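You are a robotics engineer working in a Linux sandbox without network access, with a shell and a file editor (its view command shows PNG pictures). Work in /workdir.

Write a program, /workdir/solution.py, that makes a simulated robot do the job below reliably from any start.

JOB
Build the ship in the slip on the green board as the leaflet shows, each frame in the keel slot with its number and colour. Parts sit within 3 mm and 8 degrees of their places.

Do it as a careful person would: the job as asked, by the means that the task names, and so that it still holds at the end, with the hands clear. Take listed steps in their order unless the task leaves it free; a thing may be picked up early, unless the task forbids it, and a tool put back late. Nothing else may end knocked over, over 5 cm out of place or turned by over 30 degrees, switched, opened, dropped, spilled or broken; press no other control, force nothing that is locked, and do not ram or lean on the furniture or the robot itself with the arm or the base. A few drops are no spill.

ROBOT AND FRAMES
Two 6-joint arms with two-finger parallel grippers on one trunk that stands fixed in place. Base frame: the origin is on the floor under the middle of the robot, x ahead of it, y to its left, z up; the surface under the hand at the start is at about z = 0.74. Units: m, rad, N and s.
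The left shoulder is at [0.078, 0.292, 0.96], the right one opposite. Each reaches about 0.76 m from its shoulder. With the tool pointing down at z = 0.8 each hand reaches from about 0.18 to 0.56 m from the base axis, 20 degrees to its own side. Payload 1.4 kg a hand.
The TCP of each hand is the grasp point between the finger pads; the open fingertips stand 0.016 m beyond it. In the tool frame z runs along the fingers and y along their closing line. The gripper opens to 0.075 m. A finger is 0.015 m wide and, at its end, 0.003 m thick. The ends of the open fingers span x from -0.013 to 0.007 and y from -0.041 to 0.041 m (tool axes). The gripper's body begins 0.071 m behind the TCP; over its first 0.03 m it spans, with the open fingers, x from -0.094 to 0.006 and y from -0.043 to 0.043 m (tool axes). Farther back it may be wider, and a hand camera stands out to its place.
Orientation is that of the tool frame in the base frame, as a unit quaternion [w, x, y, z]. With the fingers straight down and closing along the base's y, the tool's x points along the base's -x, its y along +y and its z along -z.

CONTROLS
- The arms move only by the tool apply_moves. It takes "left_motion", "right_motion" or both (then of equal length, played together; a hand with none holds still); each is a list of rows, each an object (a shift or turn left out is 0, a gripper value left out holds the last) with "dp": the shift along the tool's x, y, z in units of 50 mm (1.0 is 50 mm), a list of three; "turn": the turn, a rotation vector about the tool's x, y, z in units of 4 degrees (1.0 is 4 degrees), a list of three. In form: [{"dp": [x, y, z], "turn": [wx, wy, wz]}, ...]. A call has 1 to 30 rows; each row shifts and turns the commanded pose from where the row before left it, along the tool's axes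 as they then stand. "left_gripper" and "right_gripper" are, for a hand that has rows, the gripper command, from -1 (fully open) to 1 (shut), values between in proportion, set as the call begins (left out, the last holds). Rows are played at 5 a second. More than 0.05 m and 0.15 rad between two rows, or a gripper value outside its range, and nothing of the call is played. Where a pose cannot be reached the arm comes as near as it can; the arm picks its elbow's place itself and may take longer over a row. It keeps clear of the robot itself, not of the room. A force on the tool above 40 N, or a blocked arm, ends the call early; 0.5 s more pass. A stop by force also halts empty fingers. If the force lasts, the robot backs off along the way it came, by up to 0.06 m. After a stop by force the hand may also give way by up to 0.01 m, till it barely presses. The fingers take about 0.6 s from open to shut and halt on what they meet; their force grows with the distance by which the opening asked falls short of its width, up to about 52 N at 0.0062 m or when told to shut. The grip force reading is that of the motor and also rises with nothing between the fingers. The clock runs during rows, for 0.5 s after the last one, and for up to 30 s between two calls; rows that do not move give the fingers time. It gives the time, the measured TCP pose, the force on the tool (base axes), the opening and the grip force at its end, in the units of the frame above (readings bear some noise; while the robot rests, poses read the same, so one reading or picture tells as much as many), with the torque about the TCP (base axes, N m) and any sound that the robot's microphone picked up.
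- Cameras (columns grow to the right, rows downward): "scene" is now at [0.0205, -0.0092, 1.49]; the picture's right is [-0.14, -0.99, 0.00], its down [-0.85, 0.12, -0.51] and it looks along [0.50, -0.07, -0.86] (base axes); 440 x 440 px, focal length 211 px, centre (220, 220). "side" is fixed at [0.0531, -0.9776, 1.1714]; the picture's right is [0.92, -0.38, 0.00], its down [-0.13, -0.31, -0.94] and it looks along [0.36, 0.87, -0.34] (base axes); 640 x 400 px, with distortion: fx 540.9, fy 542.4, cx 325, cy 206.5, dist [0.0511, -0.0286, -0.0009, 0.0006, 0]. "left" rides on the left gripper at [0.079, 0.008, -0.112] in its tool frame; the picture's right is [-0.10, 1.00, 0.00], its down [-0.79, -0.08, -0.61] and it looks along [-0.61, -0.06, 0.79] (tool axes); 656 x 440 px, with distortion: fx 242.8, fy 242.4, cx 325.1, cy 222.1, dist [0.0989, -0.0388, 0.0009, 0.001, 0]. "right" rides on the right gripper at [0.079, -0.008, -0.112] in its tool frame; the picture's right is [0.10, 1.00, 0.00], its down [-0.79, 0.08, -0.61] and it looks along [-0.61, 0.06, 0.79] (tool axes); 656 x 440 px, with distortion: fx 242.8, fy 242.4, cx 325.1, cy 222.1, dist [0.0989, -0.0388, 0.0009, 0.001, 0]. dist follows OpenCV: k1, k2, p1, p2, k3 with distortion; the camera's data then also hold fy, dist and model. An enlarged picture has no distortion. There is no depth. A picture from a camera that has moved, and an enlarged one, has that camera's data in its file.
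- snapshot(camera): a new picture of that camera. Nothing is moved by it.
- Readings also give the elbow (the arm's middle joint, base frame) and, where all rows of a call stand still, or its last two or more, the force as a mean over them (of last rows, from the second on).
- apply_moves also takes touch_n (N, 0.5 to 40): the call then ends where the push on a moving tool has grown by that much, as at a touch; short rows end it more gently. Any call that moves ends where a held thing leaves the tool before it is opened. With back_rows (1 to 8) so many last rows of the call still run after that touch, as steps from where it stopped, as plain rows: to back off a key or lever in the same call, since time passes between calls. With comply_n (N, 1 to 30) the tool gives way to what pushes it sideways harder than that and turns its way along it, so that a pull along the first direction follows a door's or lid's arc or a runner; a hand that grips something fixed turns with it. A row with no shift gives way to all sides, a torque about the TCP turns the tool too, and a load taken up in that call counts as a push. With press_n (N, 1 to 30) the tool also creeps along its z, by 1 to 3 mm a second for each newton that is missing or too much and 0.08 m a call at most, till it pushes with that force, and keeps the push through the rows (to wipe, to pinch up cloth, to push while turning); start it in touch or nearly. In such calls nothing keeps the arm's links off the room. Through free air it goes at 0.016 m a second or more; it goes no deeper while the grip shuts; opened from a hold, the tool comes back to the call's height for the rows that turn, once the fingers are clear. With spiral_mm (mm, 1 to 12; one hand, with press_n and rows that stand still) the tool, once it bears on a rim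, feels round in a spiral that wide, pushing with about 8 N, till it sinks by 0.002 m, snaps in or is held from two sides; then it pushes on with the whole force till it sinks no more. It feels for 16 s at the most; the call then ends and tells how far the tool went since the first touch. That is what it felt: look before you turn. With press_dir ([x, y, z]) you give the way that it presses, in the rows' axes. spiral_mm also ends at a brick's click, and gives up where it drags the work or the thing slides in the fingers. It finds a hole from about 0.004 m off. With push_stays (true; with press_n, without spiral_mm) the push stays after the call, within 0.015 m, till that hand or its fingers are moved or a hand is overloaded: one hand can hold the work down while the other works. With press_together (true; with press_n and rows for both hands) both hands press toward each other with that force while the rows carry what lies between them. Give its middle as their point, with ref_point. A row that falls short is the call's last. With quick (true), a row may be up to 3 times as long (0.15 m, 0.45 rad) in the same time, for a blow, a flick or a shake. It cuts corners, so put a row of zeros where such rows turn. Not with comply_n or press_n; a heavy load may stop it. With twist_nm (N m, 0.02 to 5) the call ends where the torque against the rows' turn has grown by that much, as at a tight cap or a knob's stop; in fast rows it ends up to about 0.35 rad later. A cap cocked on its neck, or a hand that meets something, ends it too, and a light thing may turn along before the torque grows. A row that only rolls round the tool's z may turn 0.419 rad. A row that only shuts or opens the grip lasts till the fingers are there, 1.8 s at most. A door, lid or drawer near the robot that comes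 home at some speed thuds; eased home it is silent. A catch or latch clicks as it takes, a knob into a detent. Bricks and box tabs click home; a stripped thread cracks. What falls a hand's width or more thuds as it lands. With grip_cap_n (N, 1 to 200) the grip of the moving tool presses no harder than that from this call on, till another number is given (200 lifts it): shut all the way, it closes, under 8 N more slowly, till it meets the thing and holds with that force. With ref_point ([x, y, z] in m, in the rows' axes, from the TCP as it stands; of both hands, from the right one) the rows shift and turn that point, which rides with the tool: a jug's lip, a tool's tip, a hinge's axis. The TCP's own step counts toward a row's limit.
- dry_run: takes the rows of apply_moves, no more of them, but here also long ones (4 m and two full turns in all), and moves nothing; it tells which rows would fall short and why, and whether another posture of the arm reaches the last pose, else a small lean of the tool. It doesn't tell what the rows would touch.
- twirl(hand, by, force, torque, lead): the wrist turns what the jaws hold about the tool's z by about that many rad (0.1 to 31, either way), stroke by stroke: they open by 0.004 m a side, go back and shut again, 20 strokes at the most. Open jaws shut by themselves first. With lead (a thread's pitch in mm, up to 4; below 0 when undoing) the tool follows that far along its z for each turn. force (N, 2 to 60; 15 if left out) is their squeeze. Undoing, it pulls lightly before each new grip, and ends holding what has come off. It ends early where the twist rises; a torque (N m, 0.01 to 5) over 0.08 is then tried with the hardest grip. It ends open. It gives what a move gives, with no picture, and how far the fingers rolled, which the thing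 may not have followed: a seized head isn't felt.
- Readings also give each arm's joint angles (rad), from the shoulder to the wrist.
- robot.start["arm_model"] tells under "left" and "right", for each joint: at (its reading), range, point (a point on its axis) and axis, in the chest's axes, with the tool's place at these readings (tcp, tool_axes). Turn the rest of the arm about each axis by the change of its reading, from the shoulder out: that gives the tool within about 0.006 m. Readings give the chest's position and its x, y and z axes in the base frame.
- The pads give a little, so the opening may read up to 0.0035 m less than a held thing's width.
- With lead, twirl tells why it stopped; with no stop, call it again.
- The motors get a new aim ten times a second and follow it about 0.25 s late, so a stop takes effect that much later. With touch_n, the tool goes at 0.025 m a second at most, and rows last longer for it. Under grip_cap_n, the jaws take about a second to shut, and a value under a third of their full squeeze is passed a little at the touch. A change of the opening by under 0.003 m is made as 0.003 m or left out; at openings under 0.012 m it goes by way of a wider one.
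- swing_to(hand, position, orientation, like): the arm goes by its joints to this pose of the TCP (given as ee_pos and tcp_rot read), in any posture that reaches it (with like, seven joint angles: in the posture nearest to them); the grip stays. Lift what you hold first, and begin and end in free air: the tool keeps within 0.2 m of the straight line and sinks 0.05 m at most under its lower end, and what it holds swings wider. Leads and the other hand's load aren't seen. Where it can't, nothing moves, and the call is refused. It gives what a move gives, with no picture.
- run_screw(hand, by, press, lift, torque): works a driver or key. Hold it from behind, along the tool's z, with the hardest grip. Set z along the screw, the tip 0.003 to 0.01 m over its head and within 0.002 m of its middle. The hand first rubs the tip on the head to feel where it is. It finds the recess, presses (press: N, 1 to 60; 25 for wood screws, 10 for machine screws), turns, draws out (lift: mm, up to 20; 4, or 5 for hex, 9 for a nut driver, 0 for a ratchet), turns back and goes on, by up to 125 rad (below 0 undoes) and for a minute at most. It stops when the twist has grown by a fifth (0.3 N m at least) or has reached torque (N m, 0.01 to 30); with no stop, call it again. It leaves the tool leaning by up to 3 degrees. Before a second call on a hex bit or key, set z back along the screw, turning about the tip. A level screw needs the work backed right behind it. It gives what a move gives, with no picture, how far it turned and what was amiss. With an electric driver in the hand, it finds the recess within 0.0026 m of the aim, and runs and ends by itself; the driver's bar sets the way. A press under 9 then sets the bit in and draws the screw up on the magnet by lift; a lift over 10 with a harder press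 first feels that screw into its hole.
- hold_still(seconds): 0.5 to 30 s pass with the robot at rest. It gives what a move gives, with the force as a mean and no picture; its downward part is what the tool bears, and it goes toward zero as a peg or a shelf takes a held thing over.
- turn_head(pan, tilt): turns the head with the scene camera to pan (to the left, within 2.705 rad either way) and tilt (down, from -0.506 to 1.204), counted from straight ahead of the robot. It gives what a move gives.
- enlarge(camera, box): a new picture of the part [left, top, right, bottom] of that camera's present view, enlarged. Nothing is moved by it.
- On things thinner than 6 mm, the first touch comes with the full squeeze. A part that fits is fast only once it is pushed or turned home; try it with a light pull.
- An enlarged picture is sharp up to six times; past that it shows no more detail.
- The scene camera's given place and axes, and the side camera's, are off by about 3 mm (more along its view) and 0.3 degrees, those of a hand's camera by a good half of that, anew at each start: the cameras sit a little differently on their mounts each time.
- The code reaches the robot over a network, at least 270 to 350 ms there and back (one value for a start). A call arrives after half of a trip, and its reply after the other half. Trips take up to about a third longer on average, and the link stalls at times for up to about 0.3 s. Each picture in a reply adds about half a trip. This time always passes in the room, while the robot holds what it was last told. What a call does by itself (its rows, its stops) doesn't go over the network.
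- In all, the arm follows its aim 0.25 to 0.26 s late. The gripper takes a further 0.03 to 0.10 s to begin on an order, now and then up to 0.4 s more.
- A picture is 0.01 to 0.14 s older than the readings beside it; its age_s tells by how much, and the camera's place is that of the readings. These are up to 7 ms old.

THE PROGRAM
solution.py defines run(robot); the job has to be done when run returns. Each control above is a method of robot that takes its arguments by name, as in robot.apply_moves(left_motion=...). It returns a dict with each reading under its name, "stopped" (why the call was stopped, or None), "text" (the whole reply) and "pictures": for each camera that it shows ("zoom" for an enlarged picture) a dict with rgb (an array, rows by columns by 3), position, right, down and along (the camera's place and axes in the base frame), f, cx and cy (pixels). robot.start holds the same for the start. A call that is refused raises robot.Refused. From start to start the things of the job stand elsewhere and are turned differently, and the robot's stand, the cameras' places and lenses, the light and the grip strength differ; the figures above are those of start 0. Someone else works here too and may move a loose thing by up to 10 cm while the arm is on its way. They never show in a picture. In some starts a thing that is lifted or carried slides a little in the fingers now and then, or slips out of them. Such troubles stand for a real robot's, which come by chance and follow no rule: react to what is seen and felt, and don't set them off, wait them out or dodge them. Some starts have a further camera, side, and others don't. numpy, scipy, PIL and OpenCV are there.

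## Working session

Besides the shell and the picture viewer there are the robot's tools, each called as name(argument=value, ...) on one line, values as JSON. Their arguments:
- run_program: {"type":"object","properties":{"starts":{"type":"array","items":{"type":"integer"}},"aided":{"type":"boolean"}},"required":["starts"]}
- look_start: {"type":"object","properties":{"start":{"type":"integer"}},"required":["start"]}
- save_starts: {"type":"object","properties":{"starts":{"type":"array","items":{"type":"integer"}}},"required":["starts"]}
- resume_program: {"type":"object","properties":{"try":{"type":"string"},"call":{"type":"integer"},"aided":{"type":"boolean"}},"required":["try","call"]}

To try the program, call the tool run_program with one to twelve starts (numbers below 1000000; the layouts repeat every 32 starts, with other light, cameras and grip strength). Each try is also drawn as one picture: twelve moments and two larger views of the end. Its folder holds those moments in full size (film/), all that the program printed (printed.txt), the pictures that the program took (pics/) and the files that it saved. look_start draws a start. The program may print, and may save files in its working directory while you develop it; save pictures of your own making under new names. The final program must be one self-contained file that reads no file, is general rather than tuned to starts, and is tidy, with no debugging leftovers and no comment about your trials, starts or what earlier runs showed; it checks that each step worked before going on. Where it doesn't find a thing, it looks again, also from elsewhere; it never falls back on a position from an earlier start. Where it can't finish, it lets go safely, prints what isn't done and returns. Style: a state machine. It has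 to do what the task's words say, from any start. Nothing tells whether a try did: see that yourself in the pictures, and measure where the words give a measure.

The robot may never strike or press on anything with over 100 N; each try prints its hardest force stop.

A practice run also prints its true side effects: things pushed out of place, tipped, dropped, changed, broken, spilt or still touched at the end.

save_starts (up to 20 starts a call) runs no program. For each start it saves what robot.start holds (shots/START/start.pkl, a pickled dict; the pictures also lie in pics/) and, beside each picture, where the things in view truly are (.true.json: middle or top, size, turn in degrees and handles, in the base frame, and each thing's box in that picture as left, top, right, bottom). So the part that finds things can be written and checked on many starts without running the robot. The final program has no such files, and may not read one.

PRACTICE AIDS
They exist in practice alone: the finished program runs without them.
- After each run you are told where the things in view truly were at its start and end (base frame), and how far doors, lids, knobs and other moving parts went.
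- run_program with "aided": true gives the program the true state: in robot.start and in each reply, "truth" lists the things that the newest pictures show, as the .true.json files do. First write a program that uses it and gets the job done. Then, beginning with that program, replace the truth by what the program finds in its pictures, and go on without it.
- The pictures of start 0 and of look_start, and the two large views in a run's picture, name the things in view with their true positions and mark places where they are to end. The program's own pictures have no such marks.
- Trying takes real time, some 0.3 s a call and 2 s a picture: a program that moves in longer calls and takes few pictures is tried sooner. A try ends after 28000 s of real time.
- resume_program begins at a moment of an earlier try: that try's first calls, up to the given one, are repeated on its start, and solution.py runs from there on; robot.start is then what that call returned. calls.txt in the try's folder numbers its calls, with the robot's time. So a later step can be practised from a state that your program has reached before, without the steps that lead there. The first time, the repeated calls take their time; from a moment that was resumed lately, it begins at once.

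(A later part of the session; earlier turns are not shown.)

```bash
cd /workdir && cat src/80_build.py
```

```text
# ----------------------------------------------------------------------------- the state machine

class Builder:
    """Builds the ship. Each state is a method that does one step, checks it, and returns the next state."""
    MOST_FAILURES, MOST_RIGHTINGS, MOST_MISHAPS = 7, 24, 60

    def __init__(self, robot):
        self.robot = robot
        self.bench = Workbench(robot)
        self.arms = [Arm(robot, hand) for hand in HANDS]
        self.arm = self.part = self.plan = None
        self.anchor = None                  # the held part's pose in the hand; None while the hand is empty
        self.origin = None                  # the place on the board from which it was taken
        self.aim = np.zeros((2, 3))         # how far beside their places the held part's two ends are aimed
        self.fetched = []                   # parts that were brought into reach ahead of their turn
        self.uninspected = []               # parts on deck that were not looked at since the hand last let go
        self.mishaps = self.rightings = 0

    def run(self):
        state = self.prepare
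        while state:
            try:
                state = state()
            except (Trouble, self.robot.Refused) as trouble:
                print(f"{state.__name__}: {trouble}")
                self.mishaps += 1
                state = self.recover if self.mishaps < self.MOST_MISHAPS else None
        missing = [part.name for part in self.bench.parts if not part.seated]
        print("Not done: " + ", ".join(missing) if missing else "The ship is built.")

    # --- states

    def prepare(self):
        for arm in self.arms:
            arm.swing(arm.park_pose())
            arm.set_fingers(Arm.FULL_OPENING)
            arm.parked = True
        return self.survey

    def survey(self):
        self.park(self.arms)
        self.bench.survey(self.bench.overview())
        return self.choose

    def choose(self):
        waiting = [part for part in self.bench.parts if not part.seated]
        if not waiting:
            return self.inspect
        if waiting[0].failures >= self.MOST_FAILURES:
            return self.finish
        untouched = len(waiting) == len(self.bench.parts)
        for part in waiting if untouched else waiting[:1]:
            if part.merit < SURE and part.unsearched:
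                self.part = part
                return self.comb
        early = hemmed_in(self.bench, self.arms, self.fetched) if untouched else None
        self.part = early or waiting[0]
        if not self.part.found:
            return self.seek
        self.plan = make_plan(self.bench, self.arms, self.part, aside=bool(early))
        self.take(self.plan.arm)
        return self.approach if self.arm.calibrated else self.calibrate

    def calibrate(self):
        """Learns from a few looks at the board where the hand and its camera truly are."""
        arm, bench = self.arm, self.bench
        for x, y, z, yaw, lean in [(0.3, 0.14, 0.96, 0, 5), (0.32, 0.2, 0.92, -50, 5), (0.34, 0.02, 0.92, 35, 20)]:
            y = arm.side * y + 0.5 * bench.board.pose[1, 3]
            self.go(arm, pose((x, y, z), tool_turn(arm.side * yaw * DEG, lean * DEG)), Arm.FULL_OPENING)
            view, bodies = arm.view(), bench.bodies() + arm.fingers
            if not arm.calibrated:
                match_colours(view, bodies, arm.tool, arm.doubt())
            free = {arm.tool: leeway(0.004, 1 * DEG), arm.camera: leeway(0.0015, 0)}
            fit = Fit([view], bodies, bench.landmarks + arm.fingers, free, [0.01, 0.004, 0.002, 0.001], 60)
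            if fit.support(bench.landmarks)[0] > 0.42:
                arm.trust(fit.covariance(arm.tool))
                arm.calibrated = True
            else:
                fit.undo()
        if not arm.calibrated:
            raise Trouble(f"the {arm.hand} camera does not make out the board")
        return self.choose

    def approach(self):
        """Goes to just over the part and finds it in the hand's camera."""
        part, plan = self.part, self.plan
        self.go(self.arm, self.hover(), plan.width + SPARE)
        before, seen = part.pose, self.look_at_loose(0.003)
        if seen:
            part.merit = max(part.merit, SURE)
            if pose_gap(before, part.pose)[0] > 0.008:
                return self.choose
        part.tried.append(part.pose @ plan.grip)
        return self.grasp if seen else self.seek

    def grasp(self):
        arm, part, plan = self.arm, self.part, self.plan
        arm.lower(part.pose @ plan.grip)
        if not self.look_at_loose(0.0015):
            arm.lift(0.045)
            return self.seek
        goal = raised(part.pose @ plan.grip, -0.0015 * bool(part.rest))
        if pose_gap(arm.tool.pose, goal)[0] > 0.002:
            arm.lower(goal)
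        if pose_gap(arm.tool.pose, goal)[0] > 0.005:
            raise Trouble(f"the fingers do not get down to the {part.name}")
        arm.set_fingers(0)
        if not self.holds():
            raise Trouble(f"the fingers shut to {arm.width / MM:.1f} mm on the {part.name}")
        self.origin = Place(part.parent, part.local, *BOARD_WAY) if part.parent is self.bench.board else None
        part.hang_on(arm.tool)
        self.anchor = part.local = squeezed(part, plan.grip)
        self.aim = np.zeros((2, 3))
        lying = inv(plan.place.host.pose) @ part.pose
        local = part.twin(plan.place.local, lying)
        if self.depth() > 0 and pose_gap(local, lying)[1] < 20 * DEG:       # it is part of the way in already
            self.plan = plan._replace(place=plan.place._replace(local=local))
            self.look_at_load(slack=1)
            return self.work_in
        arm.lift(0.035)
        self.look_at_load(slack=1, with_place=False)
        return self.carry

    def carry(self):
        place, self.aim = self.plan.place, np.zeros((2, 3))
        self.go(self.arm, raised(self.tool_at(place.gates[0]), 0.012))
        self.look_at_load(slack=1)
        if place.host is self.bench.board and place is not self.origin:
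            if putting_costs(self.bench, self.arm, self.part, [place])[0] == np.inf:
                raise Trouble(f"the hand has no room to put down the {self.part.name}")
        return self.line_up

    def line_up(self):
        """Brings the part to just over its place."""
        gate = self.plan.place.gates[0]
        self.aim[:] = self.bias() + self.groping(0)
        for attempt in range(8):
            self.arm.lower(self.tool_at(gate))
            self.look_at_load()
            if norm((self.gaps() - self.aim)[:, :2], axis=1).max() < 0.001 + 0.0003 * attempt:
                return self.work_in
        raise Trouble(f"the {self.part.name} cannot be lined up")

    def work_in(self):
        """Lowers the part from gate to gate. Where it lands on a rim, it is lifted a little and aimed anew.

        Once its place has caught it, lifting could pull the ship apart: it is only pushed, and then let go.
        """
        arm, gates = self.arm, self.plan.place.gates
        allowed = np.array(gates[1:]) * MM + 0.003 + 0.0012 * self.part.long
        level = pushes = hops = trim = 0
        offset = self.groping(0)
        for _ in range(40):
            gaps = self.gaps() - offset
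            across = norm(gaps[:, :2], axis=1).max()
            before, level = level, 1 + (gaps[:, 2] < allowed).all(1).sum()
            if across > 0.007:
                break
            if level == len(gates) or (self.caught(hops) and level <= before and pushes >= 2):
                return self.straighten if self.part.kind is MAST and self.plan.place.host is self.part.host else self.release
            if level > before:
                pushes = hops = 0
                arm.glide(self.pressed(level, 0, gaps), Arm.CREEP)
            elif self.caught(hops) or (level == before and not pushes and across < 0.0012):
                pushes += 1
                arm.glide(self.pressed(level, pushes, gaps), Arm.CREEP)
            else:
                pushes, hops = 0, hops + 1
                in_slot = self.part.is_frame and level > 1
                trim = np.clip(0.7 * trim - 0.4 * gaps, -0.002, 0.002) * (1, not in_slot, 0)
                offset = self.groping(hops)
                self.aim = self.bias() + offset + trim
                top = raised(self.tool_at(gates[level - 1]), 0.010 if level == 1 else 0.004)
                arm.descend(top, self.tool_at(gates[level]))
            self.look_at_load()
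        raise Trouble(f"the {self.part.name} does not go in")

    def straighten(self):
        """Pressing may have canted the ship in its slip. It is drawn upright by the mast before that is let go."""
        arm, keel = self.arm, self.bench.parts[0]
        self.aim, trim = np.zeros((2, 3)), np.zeros(3)
        for attempt in range(6):
            keel.local = keel.seat
            goal = self.tool_at((0, 0))
            miss = (goal - arm.tool.pose)[:3, 3] * (1, 1, 0)
            if attempt and norm(miss) < 0.0006 + 0.0001 * attempt:
                break
            trim = np.clip(trim + 0.8 * miss * bool(attempt), -0.004, 0.004)
            arm.glide(shifted(goal, trim), Arm.CREEP / 2)
            self.look_at_load()
        return self.release

    def release(self):
        arm, part, place = self.arm, self.part, self.plan.place
        arm.play(arm.eased())
        arm.set_fingers(self.plan.width + SPARE)
        part.hang_on(place.host)
        self.anchor, part.astray = None, False
        self.uninspected = [other for other in self.bench.parts if other.host.parent is self.bench.parts[0]]
        arm.lift(self.hover()[2, 3] - arm.tool.pose[2, 3] + 0.005)
        return self.check

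    def check(self):
        """Looks whether the part is where it was meant to be put."""
        part, place = self.part, self.plan.place
        part.local = place.local
        if place.host is self.bench.board and not part.rest:                # put down aslant, it rights itself
            part.local = flat_pose(*place.local[:2, 3], 0, yaw_of(place.local))
        if not self.look_at_loose(0.0015):
            return self.seek
        if place.host is part.host:
            middle = pose(part.shape.middle)
            shift, turn = pose_gap(part.local @ middle, place.local @ middle)
            if shift > 0.0035 or turn > 7 * DEG:
                raise Trouble(f"the {part.name} sits {shift / MM:.1f} mm and {turn / DEG:.1f} degrees off")
            part.local, part.seated = part.local if part.is_frame else part.seat, True
        elif place is not self.origin and part is not next(part for part in self.bench.parts if not part.seated):
            self.fetched.append(part)
        return self.choose

    def inspect(self):
        """With the hands clear, looks whether all that stands on deck is still there, and the masts are plumb."""
        self.park(self.arms)
        while self.uninspected:
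            part = self.part = self.uninspected.pop()
            sway = self.bench.sway(part)
            if sway == np.inf:
                return self.look_closer
            if sway > 0.0025 and part.kind is MAST:
                print(f"inspect: the {part.name} leans by {sway / MM:.1f} mm")
                part.seated, self.rightings = False, self.rightings + 1
                return self.choose if self.rightings <= self.MOST_RIGHTINGS else self.finish
        return self.finish

    def look_closer(self):
        """Brings a hand's camera to a part that the head does not make out in its seat."""
        part = self.part
        part.seated = False
        arm, T = viewpoint(self.bench, [arm for arm in self.arms if arm.calibrated], part.middle)
        if not arm:
            return self.seek
        self.take(arm)
        self.go(arm, T, Arm.FULL_OPENING)
        self.plan = self.plan._replace(place=seat_of(part))
        return self.check

    def seek(self):
        """Starts the search for a part that is not where it was thought to be."""
        part = self.part
        part.hang_on(self.bench.board)
        part.merit, part.astray, part.failures = 0, True, part.failures + 1
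        return self.survey

    def comb(self):
        """Looks for the part with a hand's camera, in the next of the areas where it may be."""
        bench, part = self.bench, self.part
        arm, T = viewpoint(bench, self.arms, apply(bench.board.pose, (*part.unsearched[0][0], 0)))
        if arm:
            self.take(arm)
            if not arm.calibrated:
                return self.calibrate
        spot, half = part.unsearched.pop(0)
        if arm:
            self.go(arm, T, Arm.FULL_OPENING)
            corners = np.c_[spot + half * [(1, 1), (1, -1), (-1, 1), (-1, -1)], np.zeros(4)]
            view = arm.view(apply(bench.board.pose, corners))
            self.look([view], {})
            bench.views.append(view.keep(arm.fingers))
            bench.find(part, (spot, half))
        return self.choose

    def recover(self):
        """Brings the arm back under control after a step that went wrong."""
        part, arm = self.part, self.arm
        if arm is None:
            return self.prepare
        part.failures += 1
        if self.anchor is not None and self.holds():
            if self.caught():
                return self.release
            arm.lift(max(self.depth(), 0) + 0.017)
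            if part.failures > self.MOST_FAILURES + 2:
                return self.let_go
            return self.carry if part.failures % 2 and part.failures < self.MOST_FAILURES else self.set_down
        dropped, self.anchor = self.anchor is not None, None
        if not arm.parked:
            arm.set_fingers(max(arm.width, self.plan.width + SPARE if self.plan else 0))
            arm.lift(0.035)
        return self.seek if dropped else self.choose

    def set_down(self):
        """Gives up this grip: the part is put on the board, to be taken anew."""
        place = resting_place(self.bench, self.arm, self.part, self.plan.rest) or self.origin
        if not place:
            raise Trouble(f"there is no place to put down the {self.part.name}")
        self.plan = self.plan._replace(place=place)
        return self.carry

    def let_go(self):
        """The last resort: lowers the part until it is about to touch something, and opens the hand."""
        arm, part = self.arm, self.part
        skin, drops = np.vstack([arm.skin(arm.width), apply(part.local, part.skin)]), np.arange(0, 0.3, 0.002)
        room = self.bench.relief(but=part).clearance(apply(raised(arm.tool.pose, -drops), skin))
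        arm.glide(raised(arm.tool.pose, -drops[np.argmax(room < 0)]), 2 * Arm.CREEP)
        part.hang_on(self.bench.board)
        self.anchor = None
        arm.set_fingers(self.plan.width + SPARE)
        arm.lift(0.045)
        return self.finish

    def finish(self):
        self.park(self.arms)

    # --- moving

    def go(self, arm, T, opening=None):
        """Takes a clear way to a pose, with whatever the hand holds."""
        held = self.part if self.anchor is not None and arm is self.arm else None
        skin = arm.skin(max(arm.width, opening or 0))
        if held:
            skin = np.vstack([skin, apply(held.local, held.skin)])
        path = find_path(arm, arm.postures(T[None])[0], skin, self.bench.relief(but=held))
        arm.travel(path, 0.7 if held else 1, opening)

    def park(self, arms):
        for arm in arms:
            if not arm.parked:
                self.go(arm, arm.park_pose())
                arm.parked = True

    def take(self, arm):
        """Makes this the working arm, and gets the other out of its way."""
        self.park([other for other in self.arms if other is not arm])
        self.arm = arm

    def hover(self):
        """The tool's pose over its grip on the part, with the fingertips clear of the part."""
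        T = self.part.pose @ self.plan.grip
        top = apply(self.part.pose, self.part.skin)[:, 2].max()
        return aloft(T, top + 0.015 - apply(T, (0, 0, 0.016))[2])

    def ends(self):
        """The part's leading and trailing end as they are to lie, in the axes of its host."""
        return apply(self.plan.place.local, self.part.ends(self.plan.grip))

    def gaps(self):
        """How far the two ends are from there."""
        return apply(inv(self.plan.place.host.pose) @ self.part.pose, self.part.ends(self.plan.grip)) - self.ends()

    def depth(self):
        """How far the part is below its first gate, if it is over its place."""
        gaps = self.gaps()
        return self.plan.place.gates[0][0] * MM - gaps[:, 2].min() if norm(gaps[:, :2], axis=1).max() < 0.012 else -1

    def caught(self, misses=0):
        """Whether the place guides the part. The fingertips may stop a stubby one early, though it is well centred."""
        gaps = self.gaps()
        early = min(0.5 * misses, 2.2) * (self.part.stubby and norm(gaps[:, :2], axis=1).max() < 0.0013)
        return self.depth() > 0 and gaps[:, 2].max() < (self.plan.place.caught + early) * MM

    def bias(self):
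        """A part that touches down is shoved outward by the yielding arm, so it is aimed a little inward."""
        return 0.001 * self.arm.inward() @ self.plan.place.host.pose[:3, :3] * (1, 1, 0)

    def groping(self, misses):
        """Where to try for the way in after so many misses. A frame tends to look nearer to the camera than it is."""
        if not self.part.is_frame:
            return RNG.normal(0, np.clip(misses - 3, 0, 5) * 0.00017, 3) * (1, 1, 0)
        to_camera = (inv(self.plan.place.host.pose) @ self.arm.tool.pose)[:3, 0] * (1, 1, 0)
        return unit(to_camera) * MM * np.take([0.7, 0.7, 1.5, 2.3, 0.7, 3.2, -0.5, 2.3, 4.2, -1.7], misses, mode="wrap")

    def tool_at(self, gate):
        """The tool's pose that holds the part over its place, with its two ends at the gate's heights."""
        place, shifts = self.plan.place, self.aim + np.outer(gate, (0, 0, MM))
        return place.host.pose @ moving_ends(self.ends(), shifts) @ place.local @ inv(self.part.local)

    def pressed(self, level, pushes, gaps):
        """The tool's aim for pressing the part through a gate. It slants inward, or the part would wedge itself."""
        gates = np.array(self.plan.place.gates) * MM
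        lead = min(0.2 * np.min(gates[level - 1] - gates[level]), 0.003) * (level == len(gates) - 1)
        down = max(0.002 + 0.003 * pushes - np.max(gaps[:, 2] - gates[level]), 0)
        return shifted(self.tool_at(gates[level] / MM), (lead + min(0.002 * pushes, 0.005 - lead)) * self.arm.inward() - (0, 0, down))

    def holds(self):
        return max(self.plan.width - 0.007, 0.0008) < self.arm.width < self.plan.width + 0.003

    # --- looking

    def look(self, views, subjects, reach=0.0):
        """Fits the tool, and the subjects within their leeway, to the hand's view and any further ones.

        After a long move, or if the view shows too little that stands still, the hand's whole picture is added.
        """
        bench, arm = self.bench, self.arm
        steady = bench.landmarks + [part for part in bench.parts if part.seated]
        watched = steady + [part for part in subjects if part not in steady]
        free = {view.camera: leeway(0.0005, 0.03 * DEG) for view in views if view.camera is not arm.camera}
        free[bench.slip] = leeway((0.0005, 0.0005, 0), (0, 0, 0.15 * DEG))
        for host in (part for part in bench.parts if part.seated and part in (bench.parts[0], self.part.host)):
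            host.local, free[host] = host.seat, host.play()
        for wide in (False, True)[arm.fresh:]:
            reaches = [max(reach, 0.008 if wide else 0.004), 0.003, 0.0015]
            doubt = arm.doubt() * (2 if wide and not arm.fresh else 1)
            own = views[:1] + ([self.take_bearings(steady, doubt)] if wide else [])
            fit = Fit(own + views[1:], bench.bodies() + arm.fingers, watched, {arm.tool: doubt, **free, **subjects}, reaches, 40)
            support, count = fit.support(steady, own)
            if support > (0.3 if wide else 0.45) and support * count > 40:
                arm.trust(fit.covariance(arm.tool))
                return fit
            fit.undo()
        raise Trouble(f"the {arm.hand} camera does not make out the board")

    def take_bearings(self, steady, doubt):
        """Places the tool by the hand's whole picture. The board's grid fits a cell off too, so these are tried."""
        tool, view, bodies = self.arm.tool, self.arm.view(), self.bench.bodies() + self.arm.fingers
        expected = tool.local
        results = [(0.3, expected)]
        Fit([view], bodies, steady, {tool: doubt}, [0.008, 0.003], 40)
        for T in shifted(tool.local, GRID * MM * np.array(list(itertools.product((0, -1, 1), (0, -1, 1), [0])))):
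            tool.local = T
            support = Fit([view], bodies, steady, {tool: leeway(0.001, 0.2 * DEG)}, [0.002], 1).support()[0]
            results.append((support - 2.2 * pose_gap(expected, T)[0], T))
        tool.local = max(results, key=lambda result: result[0])[1]
        return view

    def look_at_loose(self, shift):
        """Whether the part is seen where it should be; its pose is set by what is seen."""
        part, expected = self.part, self.part.local
        views = [self.arm.view(np.vstack([apply(part.pose, part.skin), apply(self.arm.tool.pose, (0, 0, 0.016))]))]
        if part.parent is self.bench.board:
            basis, scales = self.bench.resting_leeway(part, shift, np.clip(1.5 * shift / part.size, 1 * DEG, 5 * DEG)), [1]
        else:
            turn = np.clip(2 * shift / norm(part.shape.high - part.shape.low), 1.5 * DEG, 4 * DEG)
            basis, scales = part.leeway(0.7 * shift, turn, np.zeros(3)), [1, 3]
            if part.kind is HOUSE:          # seen from its end, it would fit nearly as well farther along the line of sight
                scales.insert(0, 0.35)
        results = []
        for scale in scales:
            part.local = expected
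            support = self.look(views, {part: scale * basis}, max(2 + 2 * scale, 4) * shift).support([part], views)[0]
            results.append((support - 0.06 * len(results), part.local))
            if support > 0.6:
                break
        support, part.local = max(results, key=lambda result: result[0])
        return support > 0.35

    def look_at_load(self, slack=0, with_place=True):
        """Measures how the part lies in the hand and, if asked, where its place is.

        With slack, or if it is not seen where it was, it may have slid in the fingers. A long part swivels
        between the pads, which the head's camera sees better than the hand's.
        """
        arm, part, place = self.arm, self.part, self.plan.place
        if not self.holds():
            raise Trouble(f"the {part.name} has left the hand")
        points = apply(part.pose, part.skin)
        if with_place:
            points = np.vstack([points, apply(place.host.pose @ place.local, part.skin)])
        views = [arm.view(points)] + ([self.bench.head_view(points)] if part.long else [])
        results = []
        for scale in (1 + slack, 8):
            part.local = self.anchor
            fit = self.look(views, {part: part.slippage(scale)}, scale * 0.002 + 0.004 * part.long)
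            support, count = fit.support([part], views[:1])
            moved = np.abs(fit.x[fit.spans[part]]).max() * scale > 2 - part.long
            results.append((support - 0.06 * len(results), part.local, moved or slack))
            if support > 0.5 and not slack:
                break
        support, part.local, moved = max(results, key=lambda result: result[0])
        if support < 0.25 and count > 20:
            part.local = self.anchor
            raise Trouble(f"the {part.name} is not seen in the hand")
        if moved:
            self.anchor = part.local


def squeezed(part, grip):
    """The part's pose in the hand once the fingers have shut and brought it between them."""
    spot, line = apply(grip, PAD), grip[:3, 1]
    if part.round or part.kind.widths is ALL_ROUND:
        line = unit(part.local[1, :3] * (1, 1, 0))
    T = turned_about(apply(part.local, spot), np.cross(part.local[:3, :3] @ line, (0, 1, 0))) @ part.local
    return shifted(T, (0, -apply(T, spot)[1], 0))


def run(robot):
    Builder(robot).run()
```

```bash
cd /workdir && cat src/65_bench.py src/00_doc.py; cat t33.py; cat t49.py; cat mk.sh build.sh sm.py
```

```text
class Workbench:
    """What is known to stand on the bench, and how it is found."""
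    WHOLE = np.array([-0.035, -0.03]), np.array([0.215, 0.48])     # middle and half sizes, in the board's axes
    PATCHES = np.array(list(itertools.product((-0.14, 0.07), np.linspace(-0.42, 0.38, 5))))
    PATCH = np.array([0.12, 0.12])                                 # half sizes of what a hand's camera searches at once

    def __init__(self, robot):
        self.robot = robot
        self.board = Body(board_shape(), pose())
        self.slip, self.stands = Body(slip_shape(), pose(), self.board), Body(stands_shape(), pose(), self.board)
        self.landmarks = [self.board, self.slip, self.stands]
        self.backdrop = [Body(bench_shape(), pose(), self.board), Body(SHELF, pose())]
        self.parts = kit(self.slip)
        self.head = None                    # the head's camera, once it has been fitted to the board
        self.views = []                     # the last overview, and the hands' views of the search that followed it

    def known_parts(self, but=None):
        return [part for part in self.parts if part.found and part is not but]

    def bodies(self, but=None):
        return self.landmarks + self.backdrop + self.known_parts(but)

    def relief(self, but=None):
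        return Relief(self.board.pose, self.landmarks + self.known_parts(but))

    def head_picture(self, box=None):
        whole = [0, 0, *self.robot.start["pictures"]["scene"]["rgb"].shape[1::-1]]
        return self.robot.enlarge(camera="scene", box=box or whole)["pictures"]["zoom"]

    def face_board(self):
        """Turns the head to the board, and places the board roughly."""
        for pan in (0, -0.6, 0.6):
            self.robot.turn_head(pan=pan, tilt=1.05)
            picture = self.head_picture()
            place, score = guess_board(View(picture, Node(camera_pose(picture))))
            if score > 0.35:
                self.board.local = place
                self.robot.turn_head(pan=float(np.arctan2(place[1, 3], 1)), tilt=1.05)
                return
        raise Trouble("the green board is not in sight")

    def overview(self):
        """A sharp view of the whole board from the head camera, put together from enlarged pieces."""
        if self.head is None:
            self.face_board()
        picture = self.head_picture()
        camera, side = Node(camera_pose(picture)), picture["rgb"].shape[0]
        middle, half = self.WHOLE
        spots = np.c_[middle + half * RNG.uniform(-1, 1, (2000, 2)), RNG.uniform(0, 0.05, 2000)]
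        uv = np.clip(View(picture, camera).project(apply(self.board.pose, spots)), 0, side - 1)
        step = int(side / 5.5)
        origin = (uv.min(0) + uv.max(0) - step * np.ceil(np.ptp(uv, axis=0) / step)) // 2
        corners = np.clip(origin + step * np.unique((uv - origin) // step, axis=0), 0, side - step).astype(int)
        view = View(joined([self.head_picture([*c.tolist(), *(c + step).tolist()]) for c in corners]), camera)
        free = {camera: leeway((0.003, 0.003, 0.005), 0.3 * DEG)}
        free[self.slip if self.head else self.board] = leeway((0.006, 0.006, 0), (0, 0, 0.5 * DEG))
        fit = Fit([view], self.bodies(), [self.board, self.slip], free, [0.015, 0.006, 0.003], 60)
        if min(fit.support([self.board])[0], fit.support([self.slip])[0]) < 0.35:
            raise Trouble("the board and the slip do not look as they should")
        self.head = camera
        return view

    def head_view(self, points):
        return zoomed(self.robot, "scene", self.head, points, 0.16)

    def sway(self, part):
        """How far the head sees a part's middle from its place, on the ship as it stands or as it should stand."""
        keel = self.parts[0]
        keel.local, part.local = keel.seat, part.seat
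        plumb = part.middle
        view = self.head_view(np.vstack([apply(part.pose, part.shape.corners), apply(part.host.pose, part.host.skin)]))
        free = {self.head: leeway(0.0005, 0.03 * DEG), keel: keel.play(), part: part.leeway(0.0003, 2 * DEG, np.zeros(3))}
        fit = Fit([view], self.bodies(), self.landmarks + self.parts, free, [0.012, 0.003, 0.0015], 80)
        if fit.support([part])[0] < 0.4:
            return np.inf
        return max(norm(part.middle - place) for place in (plumb, apply(part.host.pose @ part.seat, part.shape.middle)))

    def resting_leeway(self, part, shift, turn):
        """How a part on the board may be off; one that is astray or lies over the board's edge may also be tilted."""
        if part.astray:
            spans = norm((part.shape.high - part.shape.low) * (1 - np.eye(3)), axis=1)
            return part.leeway(shift, np.clip(2 * shift / spans, 1 * DEG, 8 * DEG), part.shape.middle)
        outside = over_edge(apply(part.local, part.shape.corners))
        tilt = 0.3 * DEG + (outside.min() < 0.002 < outside.max() + 0.004) * min(0.005 / part.size, 7 * DEG)
        pivot = part.shape.middle
        if part.kind.stands and not part.rest:
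            tilt, pivot = 1.2 * DEG, np.zeros(3)
        sink = 0.0002 + 0.0015 * (outside.max() > -0.002)
        return part.leeway((shift, shift, sink), (tilt, tilt, turn), pivot, part.pose[:3, :3].T)

    def guesses(self, part, evidence, area, fallen):
        """Yields lots of poses that the part may have, with their odds: in a stand or its seat, upright, on a side."""
        if part.kind.stands:
            poses = self.board.pose @ standing(np.c_[part.kind.stands, np.zeros(len(part.kind.stands))] * MM)
            taken = [other.pose[:3, 3] for other in self.known_parts(but=part)]
            poses = [T for T in poses if all(norm(T[:3, 3] - place) > 0.01 for place in taken)]
            yield 1.35, sorted(poses, key=lambda T: -evidence.score(part, T[None], 2000)[0])[:2]
        if part.astray:
            yield 1.2, [part.host.pose @ part.seat]
        relief = self.relief(but=part) if part.astray and fallen else None
        for index, rest in enumerate(part.rests if fallen else part.rests[:not part.kind.stands]):
            def lay(places, count):
                poses = self.board.pose @ standing(places) @ rest
                return relief.settled(part, poses, count) if relief else poses
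            yield 1 - 0.15 * bool(index), evidence.likely_poses(part, lay, 1 if index else part.kind.turns, *area)

    def find(self, part, area=WHOLE, doubtful=True):
        """Looks in the newest view for a better place for a loose part. A doubtful or fallen find counts only if asked."""
        bodies, known = self.bodies(but=part), (part.merit, part.pose)
        evidences = [Evidence(view, bodies) for view in self.views]
        if part.found and evidences[-1].shows(part):
            known = self.verify(part, part.pose, evidences, bodies)
        results = [known]
        for odds, poses in self.guesses(part, evidences[-1], area, doubtful):
            results += [(odds * merit, T) for merit, T in (self.verify(part, T, evidences, bodies) for T in poses)]
            if max(merit for merit, _ in results) >= SURE:
                break
        best = max(results, key=lambda result: result[0])
        part.merit, T = best if best[0] >= (DOUBTFUL if doubtful else SURE) else known
        if part.kind is CASK and T[0, 2] > 0.5:         # its ends are alike, and the near one is easier to take
            T = T @ turned_about(part.shape.middle, (0, np.pi, 0))
        part.put(T, self.board)
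        rays = np.array([unit(part.middle - e.view.camera.pose[:3, 3]) for e in evidences if e.shows(part)])
        if part.stubby and (rays @ rays.T > 0.87).all():    # from one side, it looks alike upright and lying
            part.merit = min(part.merit, 0.99 * SURE)
        if part.astray:
            rested = self.relief(but=part).settled(part, T[None], 2000)[0]
            if norm(apply(rested, part.shape.corners) - apply(T, part.shape.corners), axis=1).max() < 0.004:
                part.put(rested, self.board)

    def verify(self, part, T, evidences, bodies):
        """Fits the part's edges, from a guessed pose, to all views that show it; gives the fit's merit and the pose."""
        part.put(T, self.board)
        evidences = [evidence for evidence in evidences if evidence.shows(part)][-4:]
        pieces = [evidence.view.around(apply(T, part.shape.corners), 40).keep(evidence.view.extras) for evidence in evidences]
        shift = np.clip(part.size / 25, 0.002, 0.006)
        free = {piece.camera: leeway(0.0006, 0) for piece in pieces[:-1]}
        free[part] = self.resting_leeway(part, shift, np.clip(0.004 / part.size, 3 * DEG, 10 * DEG))
        fit = Fit(pieces, bodies + [part], [part], free, [3 * shift, 0.003, 0.002], 30)
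        support, score = fit.support()[0], max([0.1] + [e.score(part, part.pose[None], 2000)[0] for e in evidences])
        witnesses = sum(fit.support(views=[piece])[0] > 0.66 for piece in pieces)
        twins = [other for other in self.known_parts(but=part) if other.kind is part.kind]
        credible = support > (0.42 if score > 0.1 else 0.7) and all(norm(part.middle - twin.middle) > 0.008 for twin in twins)
        return credible * (support + score + 0.2 * max(witnesses - 1, 0)), part.pose

    def survey(self, view):
        """Looks in the view for all parts that are not yet found for sure, the large ones first."""
        self.views = [view]
        for doubtful in (False, True):
            for part in sorted(self.parts, key=lambda part: (not part.kind.stands, -part.size)):
                if part.merit < SURE and not part.seated:
                    self.find(part, doubtful=doubtful)
        for part in self.parts:
            last = apply(inv(self.board.pose), part.middle)[:2]
            patches = [(spot, self.PATCH) for spot in sorted(self.PATCHES, key=lambda spot: norm(spot - last))]
            part.unsearched = [(last, np.full(2, 0.5 * part.size + 0.02))] * (part.found or part.astray) + patches
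"""Builds the model ship in its slip: keel, frames 1 to 9, decks, deckhouse and grating, casks and capstan, masts.

The program holds a polygon model of the board and of every part, and fits these to the pictures.
The head's camera finds the parts. A hand's camera then shows where the hand truly is, how the part lies
in it and where its place is, so that the part can be lined up and worked in by small steps.
`Builder`, at the end of this file, is the state machine that runs the job.
"""
from dev import *
class R: pass
def world(k):
    W=Workbench(None); B,P=pickle.load(open(f'v/surv{k}.pkl','rb')); W.board.local=B
    for p in W.parts:
        T,p.merit=P[p.name]
        if p.kind is CASK and T[0,2]>.5: T=T@turned_about(p.shape.middle,(np.pi,0,0))
        p.put(T,W.board)
    r=R(); r.start=pickle.load(open(f'shots/{k}/start.pkl','rb')); return W,[Arm(r,h) for h in HANDS]
def desc(pl):
    lean=np.degrees(np.arcsin(-pl.grip[2,0])); return f"{pl.arm.hand[0].upper()}{pl.cost:.0f}/{lean:.0f}"
if __name__=='__main__':
  for k in map(int,sys.argv[1:]):
    W,arms=world(k); out=[]; t0=time.time(); fetched=[]
    while True:
        p=hemmed_in(W,arms,fetched)
        if not p or p in fetched: break
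        try:
            pl=make_plan(W,arms,p,True); p.put(pl.place.host.pose@pl.place.local,pl.place.host); out.append(f'[early {p.name} {desc(pl)} to {p.pose[:3,3]} {p.pose[:3,2]}]')
        except Trouble: out.append(f'[early {p.name} FAIL]')
        fetched.append(p)
    out.append(f'{time.time()-t0:.0f}s')
    for p in W.parts:
        s=p.name.replace('frame ','f')+':'
        try:
            if not p.found: raise Trouble
            for n in range(3):
                pl=make_plan(W,arms,p); s+=desc(pl)
                p.put(pl.place.host.pose@pl.place.local,pl.place.host)
                if pl.place.host is p.host: break
                s+='>' if pl.place.gates is BOARD_WAY[0] else '>>'
        except Trouble as e: s+='FAIL'; p.put(p.host.pose@p.seat,p.host)
        p.merit=2; p.seated=True; out.append(s)
    print(k,f'{time.time()-t0:.0f}s',' '.join(out),flush=True)
# rebuild a Builder from a run's state, offline
from dev import *
import re
src=open('dbg.py').read()
for fn in ('_nodes','_restore'):
    exec(re.search(rf'def {fn}\(.*?(?=\n\S)',src,re.S)[0])
class R: pass
def builder(run,S):
    r=R(); r.start=pickle.load(open(f'runs/{run}/start.pkl','rb')); B=Builder(r); _restore(B,S); return B
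if __name__=='__main__':
    S=[s for s in states('030_start2') if s['state']=='choose']
    B=builder('030_start2',S[2]); bench,arms=B.bench,B.arms
    part=bench.parts[15]; print(part.name,part.pose,part.rest)
    own=own_costs(arms[0],part,bench.board.pose); print(own)
    c=own+grip_costs(arms,part,part.pose,bench.relief(but=part),own<np.inf); print(c.min())
    print(hemmed_in(bench,arms))
import functools
@functools.lru_cache(None)
def picmap(run):
    moves=set()
    with open(f'runs/{run}/moves.pkl','rb') as f:
        while True:
            try: moves.add(pickle.load(f)[0])
            except EOFError: break
    fs=sorted(glob.glob(f'runs/{run}/pics/*_zoom.png'),key=lambda f:int(os.path.basename(f).split('_')[0]))
    calls=[n for n in range(1,max(moves)+200) if n not in moves]
    return dict(zip(calls,fs))
#!/bin/bash
# [R="'030_start1',57,'approach'"] [D=0.2] [T=4500] mk.sh LIMIT: dev build with instrumentation
cd /workdir
ST=$(python3 - <<'P'
import re
s=open('src/80_build.py').read(); a=s.index('# --- states'); b=s.index('# ---',a+10)
print(re.findall(r'def (\w+)\(self\)',s[a:b]))
P
)
sed "s/__LIMIT__/${1:-19}/; s/__RESUME__/(${R})/; s/__DROPS__/${D:-0}/; s/__REAL__/${T:-4500}/; s/__STATES__/$ST/" dbg.py > v/dbg_.py
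./build.sh v/dbg_.py
#!/bin/bash
# usage: build.sh [extra file]
cd /workdir; cat $(ls src/*.py | sort) $1 > solution.py; python3 -m py_compile solution.py && wc -l solution.py
#!/usr/bin/env python3
# sm.py RUNPREFIX [-v part]: one line per part attempt
import sys,re,glob
for d in sorted(glob.glob(f'/workdir/runs/{sys.argv[1]}*'),key=lambda d:(d.split('_')[0],int(d.split('start')[1].split('_')[0]))):
    try: lines=open(d+'/log.txt').read().split('\n')
    except FileNotFoundError: continue
    out=[]; cur=None; t='?'
    for l in lines:
        m=re.match(r'\[(\d+) t=(\d+) real=(\d+)(?: cpu=\d+)?\] (\w+) ?(.*)',l)
        if m:
            t=m[2]
            if m[4]=='approach': out.append(f'{m[5].replace("frame ","f").replace(" ","_")}@{m[1]}{arm}:'); last=None
            elif m[4] in('seek','survey') and out: out[-1]+=f' <{m[4]}@{m[1]}>'
            continue
        m=re.match(r'\s+plan .* (left|right) cost .* to (\S+) \[(.*)\]',l)
        if m: arm=m[1][0].upper()+('~' if m[2]=='board/slip' and 'keel' not in l else '')
        m=re.match(r'\s+gate (\S+)',l)
        if m and out:
            if m[1]==last: out[-1]=out[-1][:-1]+str(min(9,int(out[-1][-1])+1)) if out[-1][-1].isdigit() else out[-1]+'1'
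            else: out[-1]+='1'
            last=m[1]
        if 'EXC' in l or 'STOP' in l or 'Error' in l or ('missing' in l and '[]' not in l):
            e='!'+l.strip().replace('EXC Trouble','')[:70]+' '; last=None
            if sum(o.startswith(e) for o in out)<3: out.append(e)
    print(d.split('/')[-1],f't={t}',' '.join(out))
```

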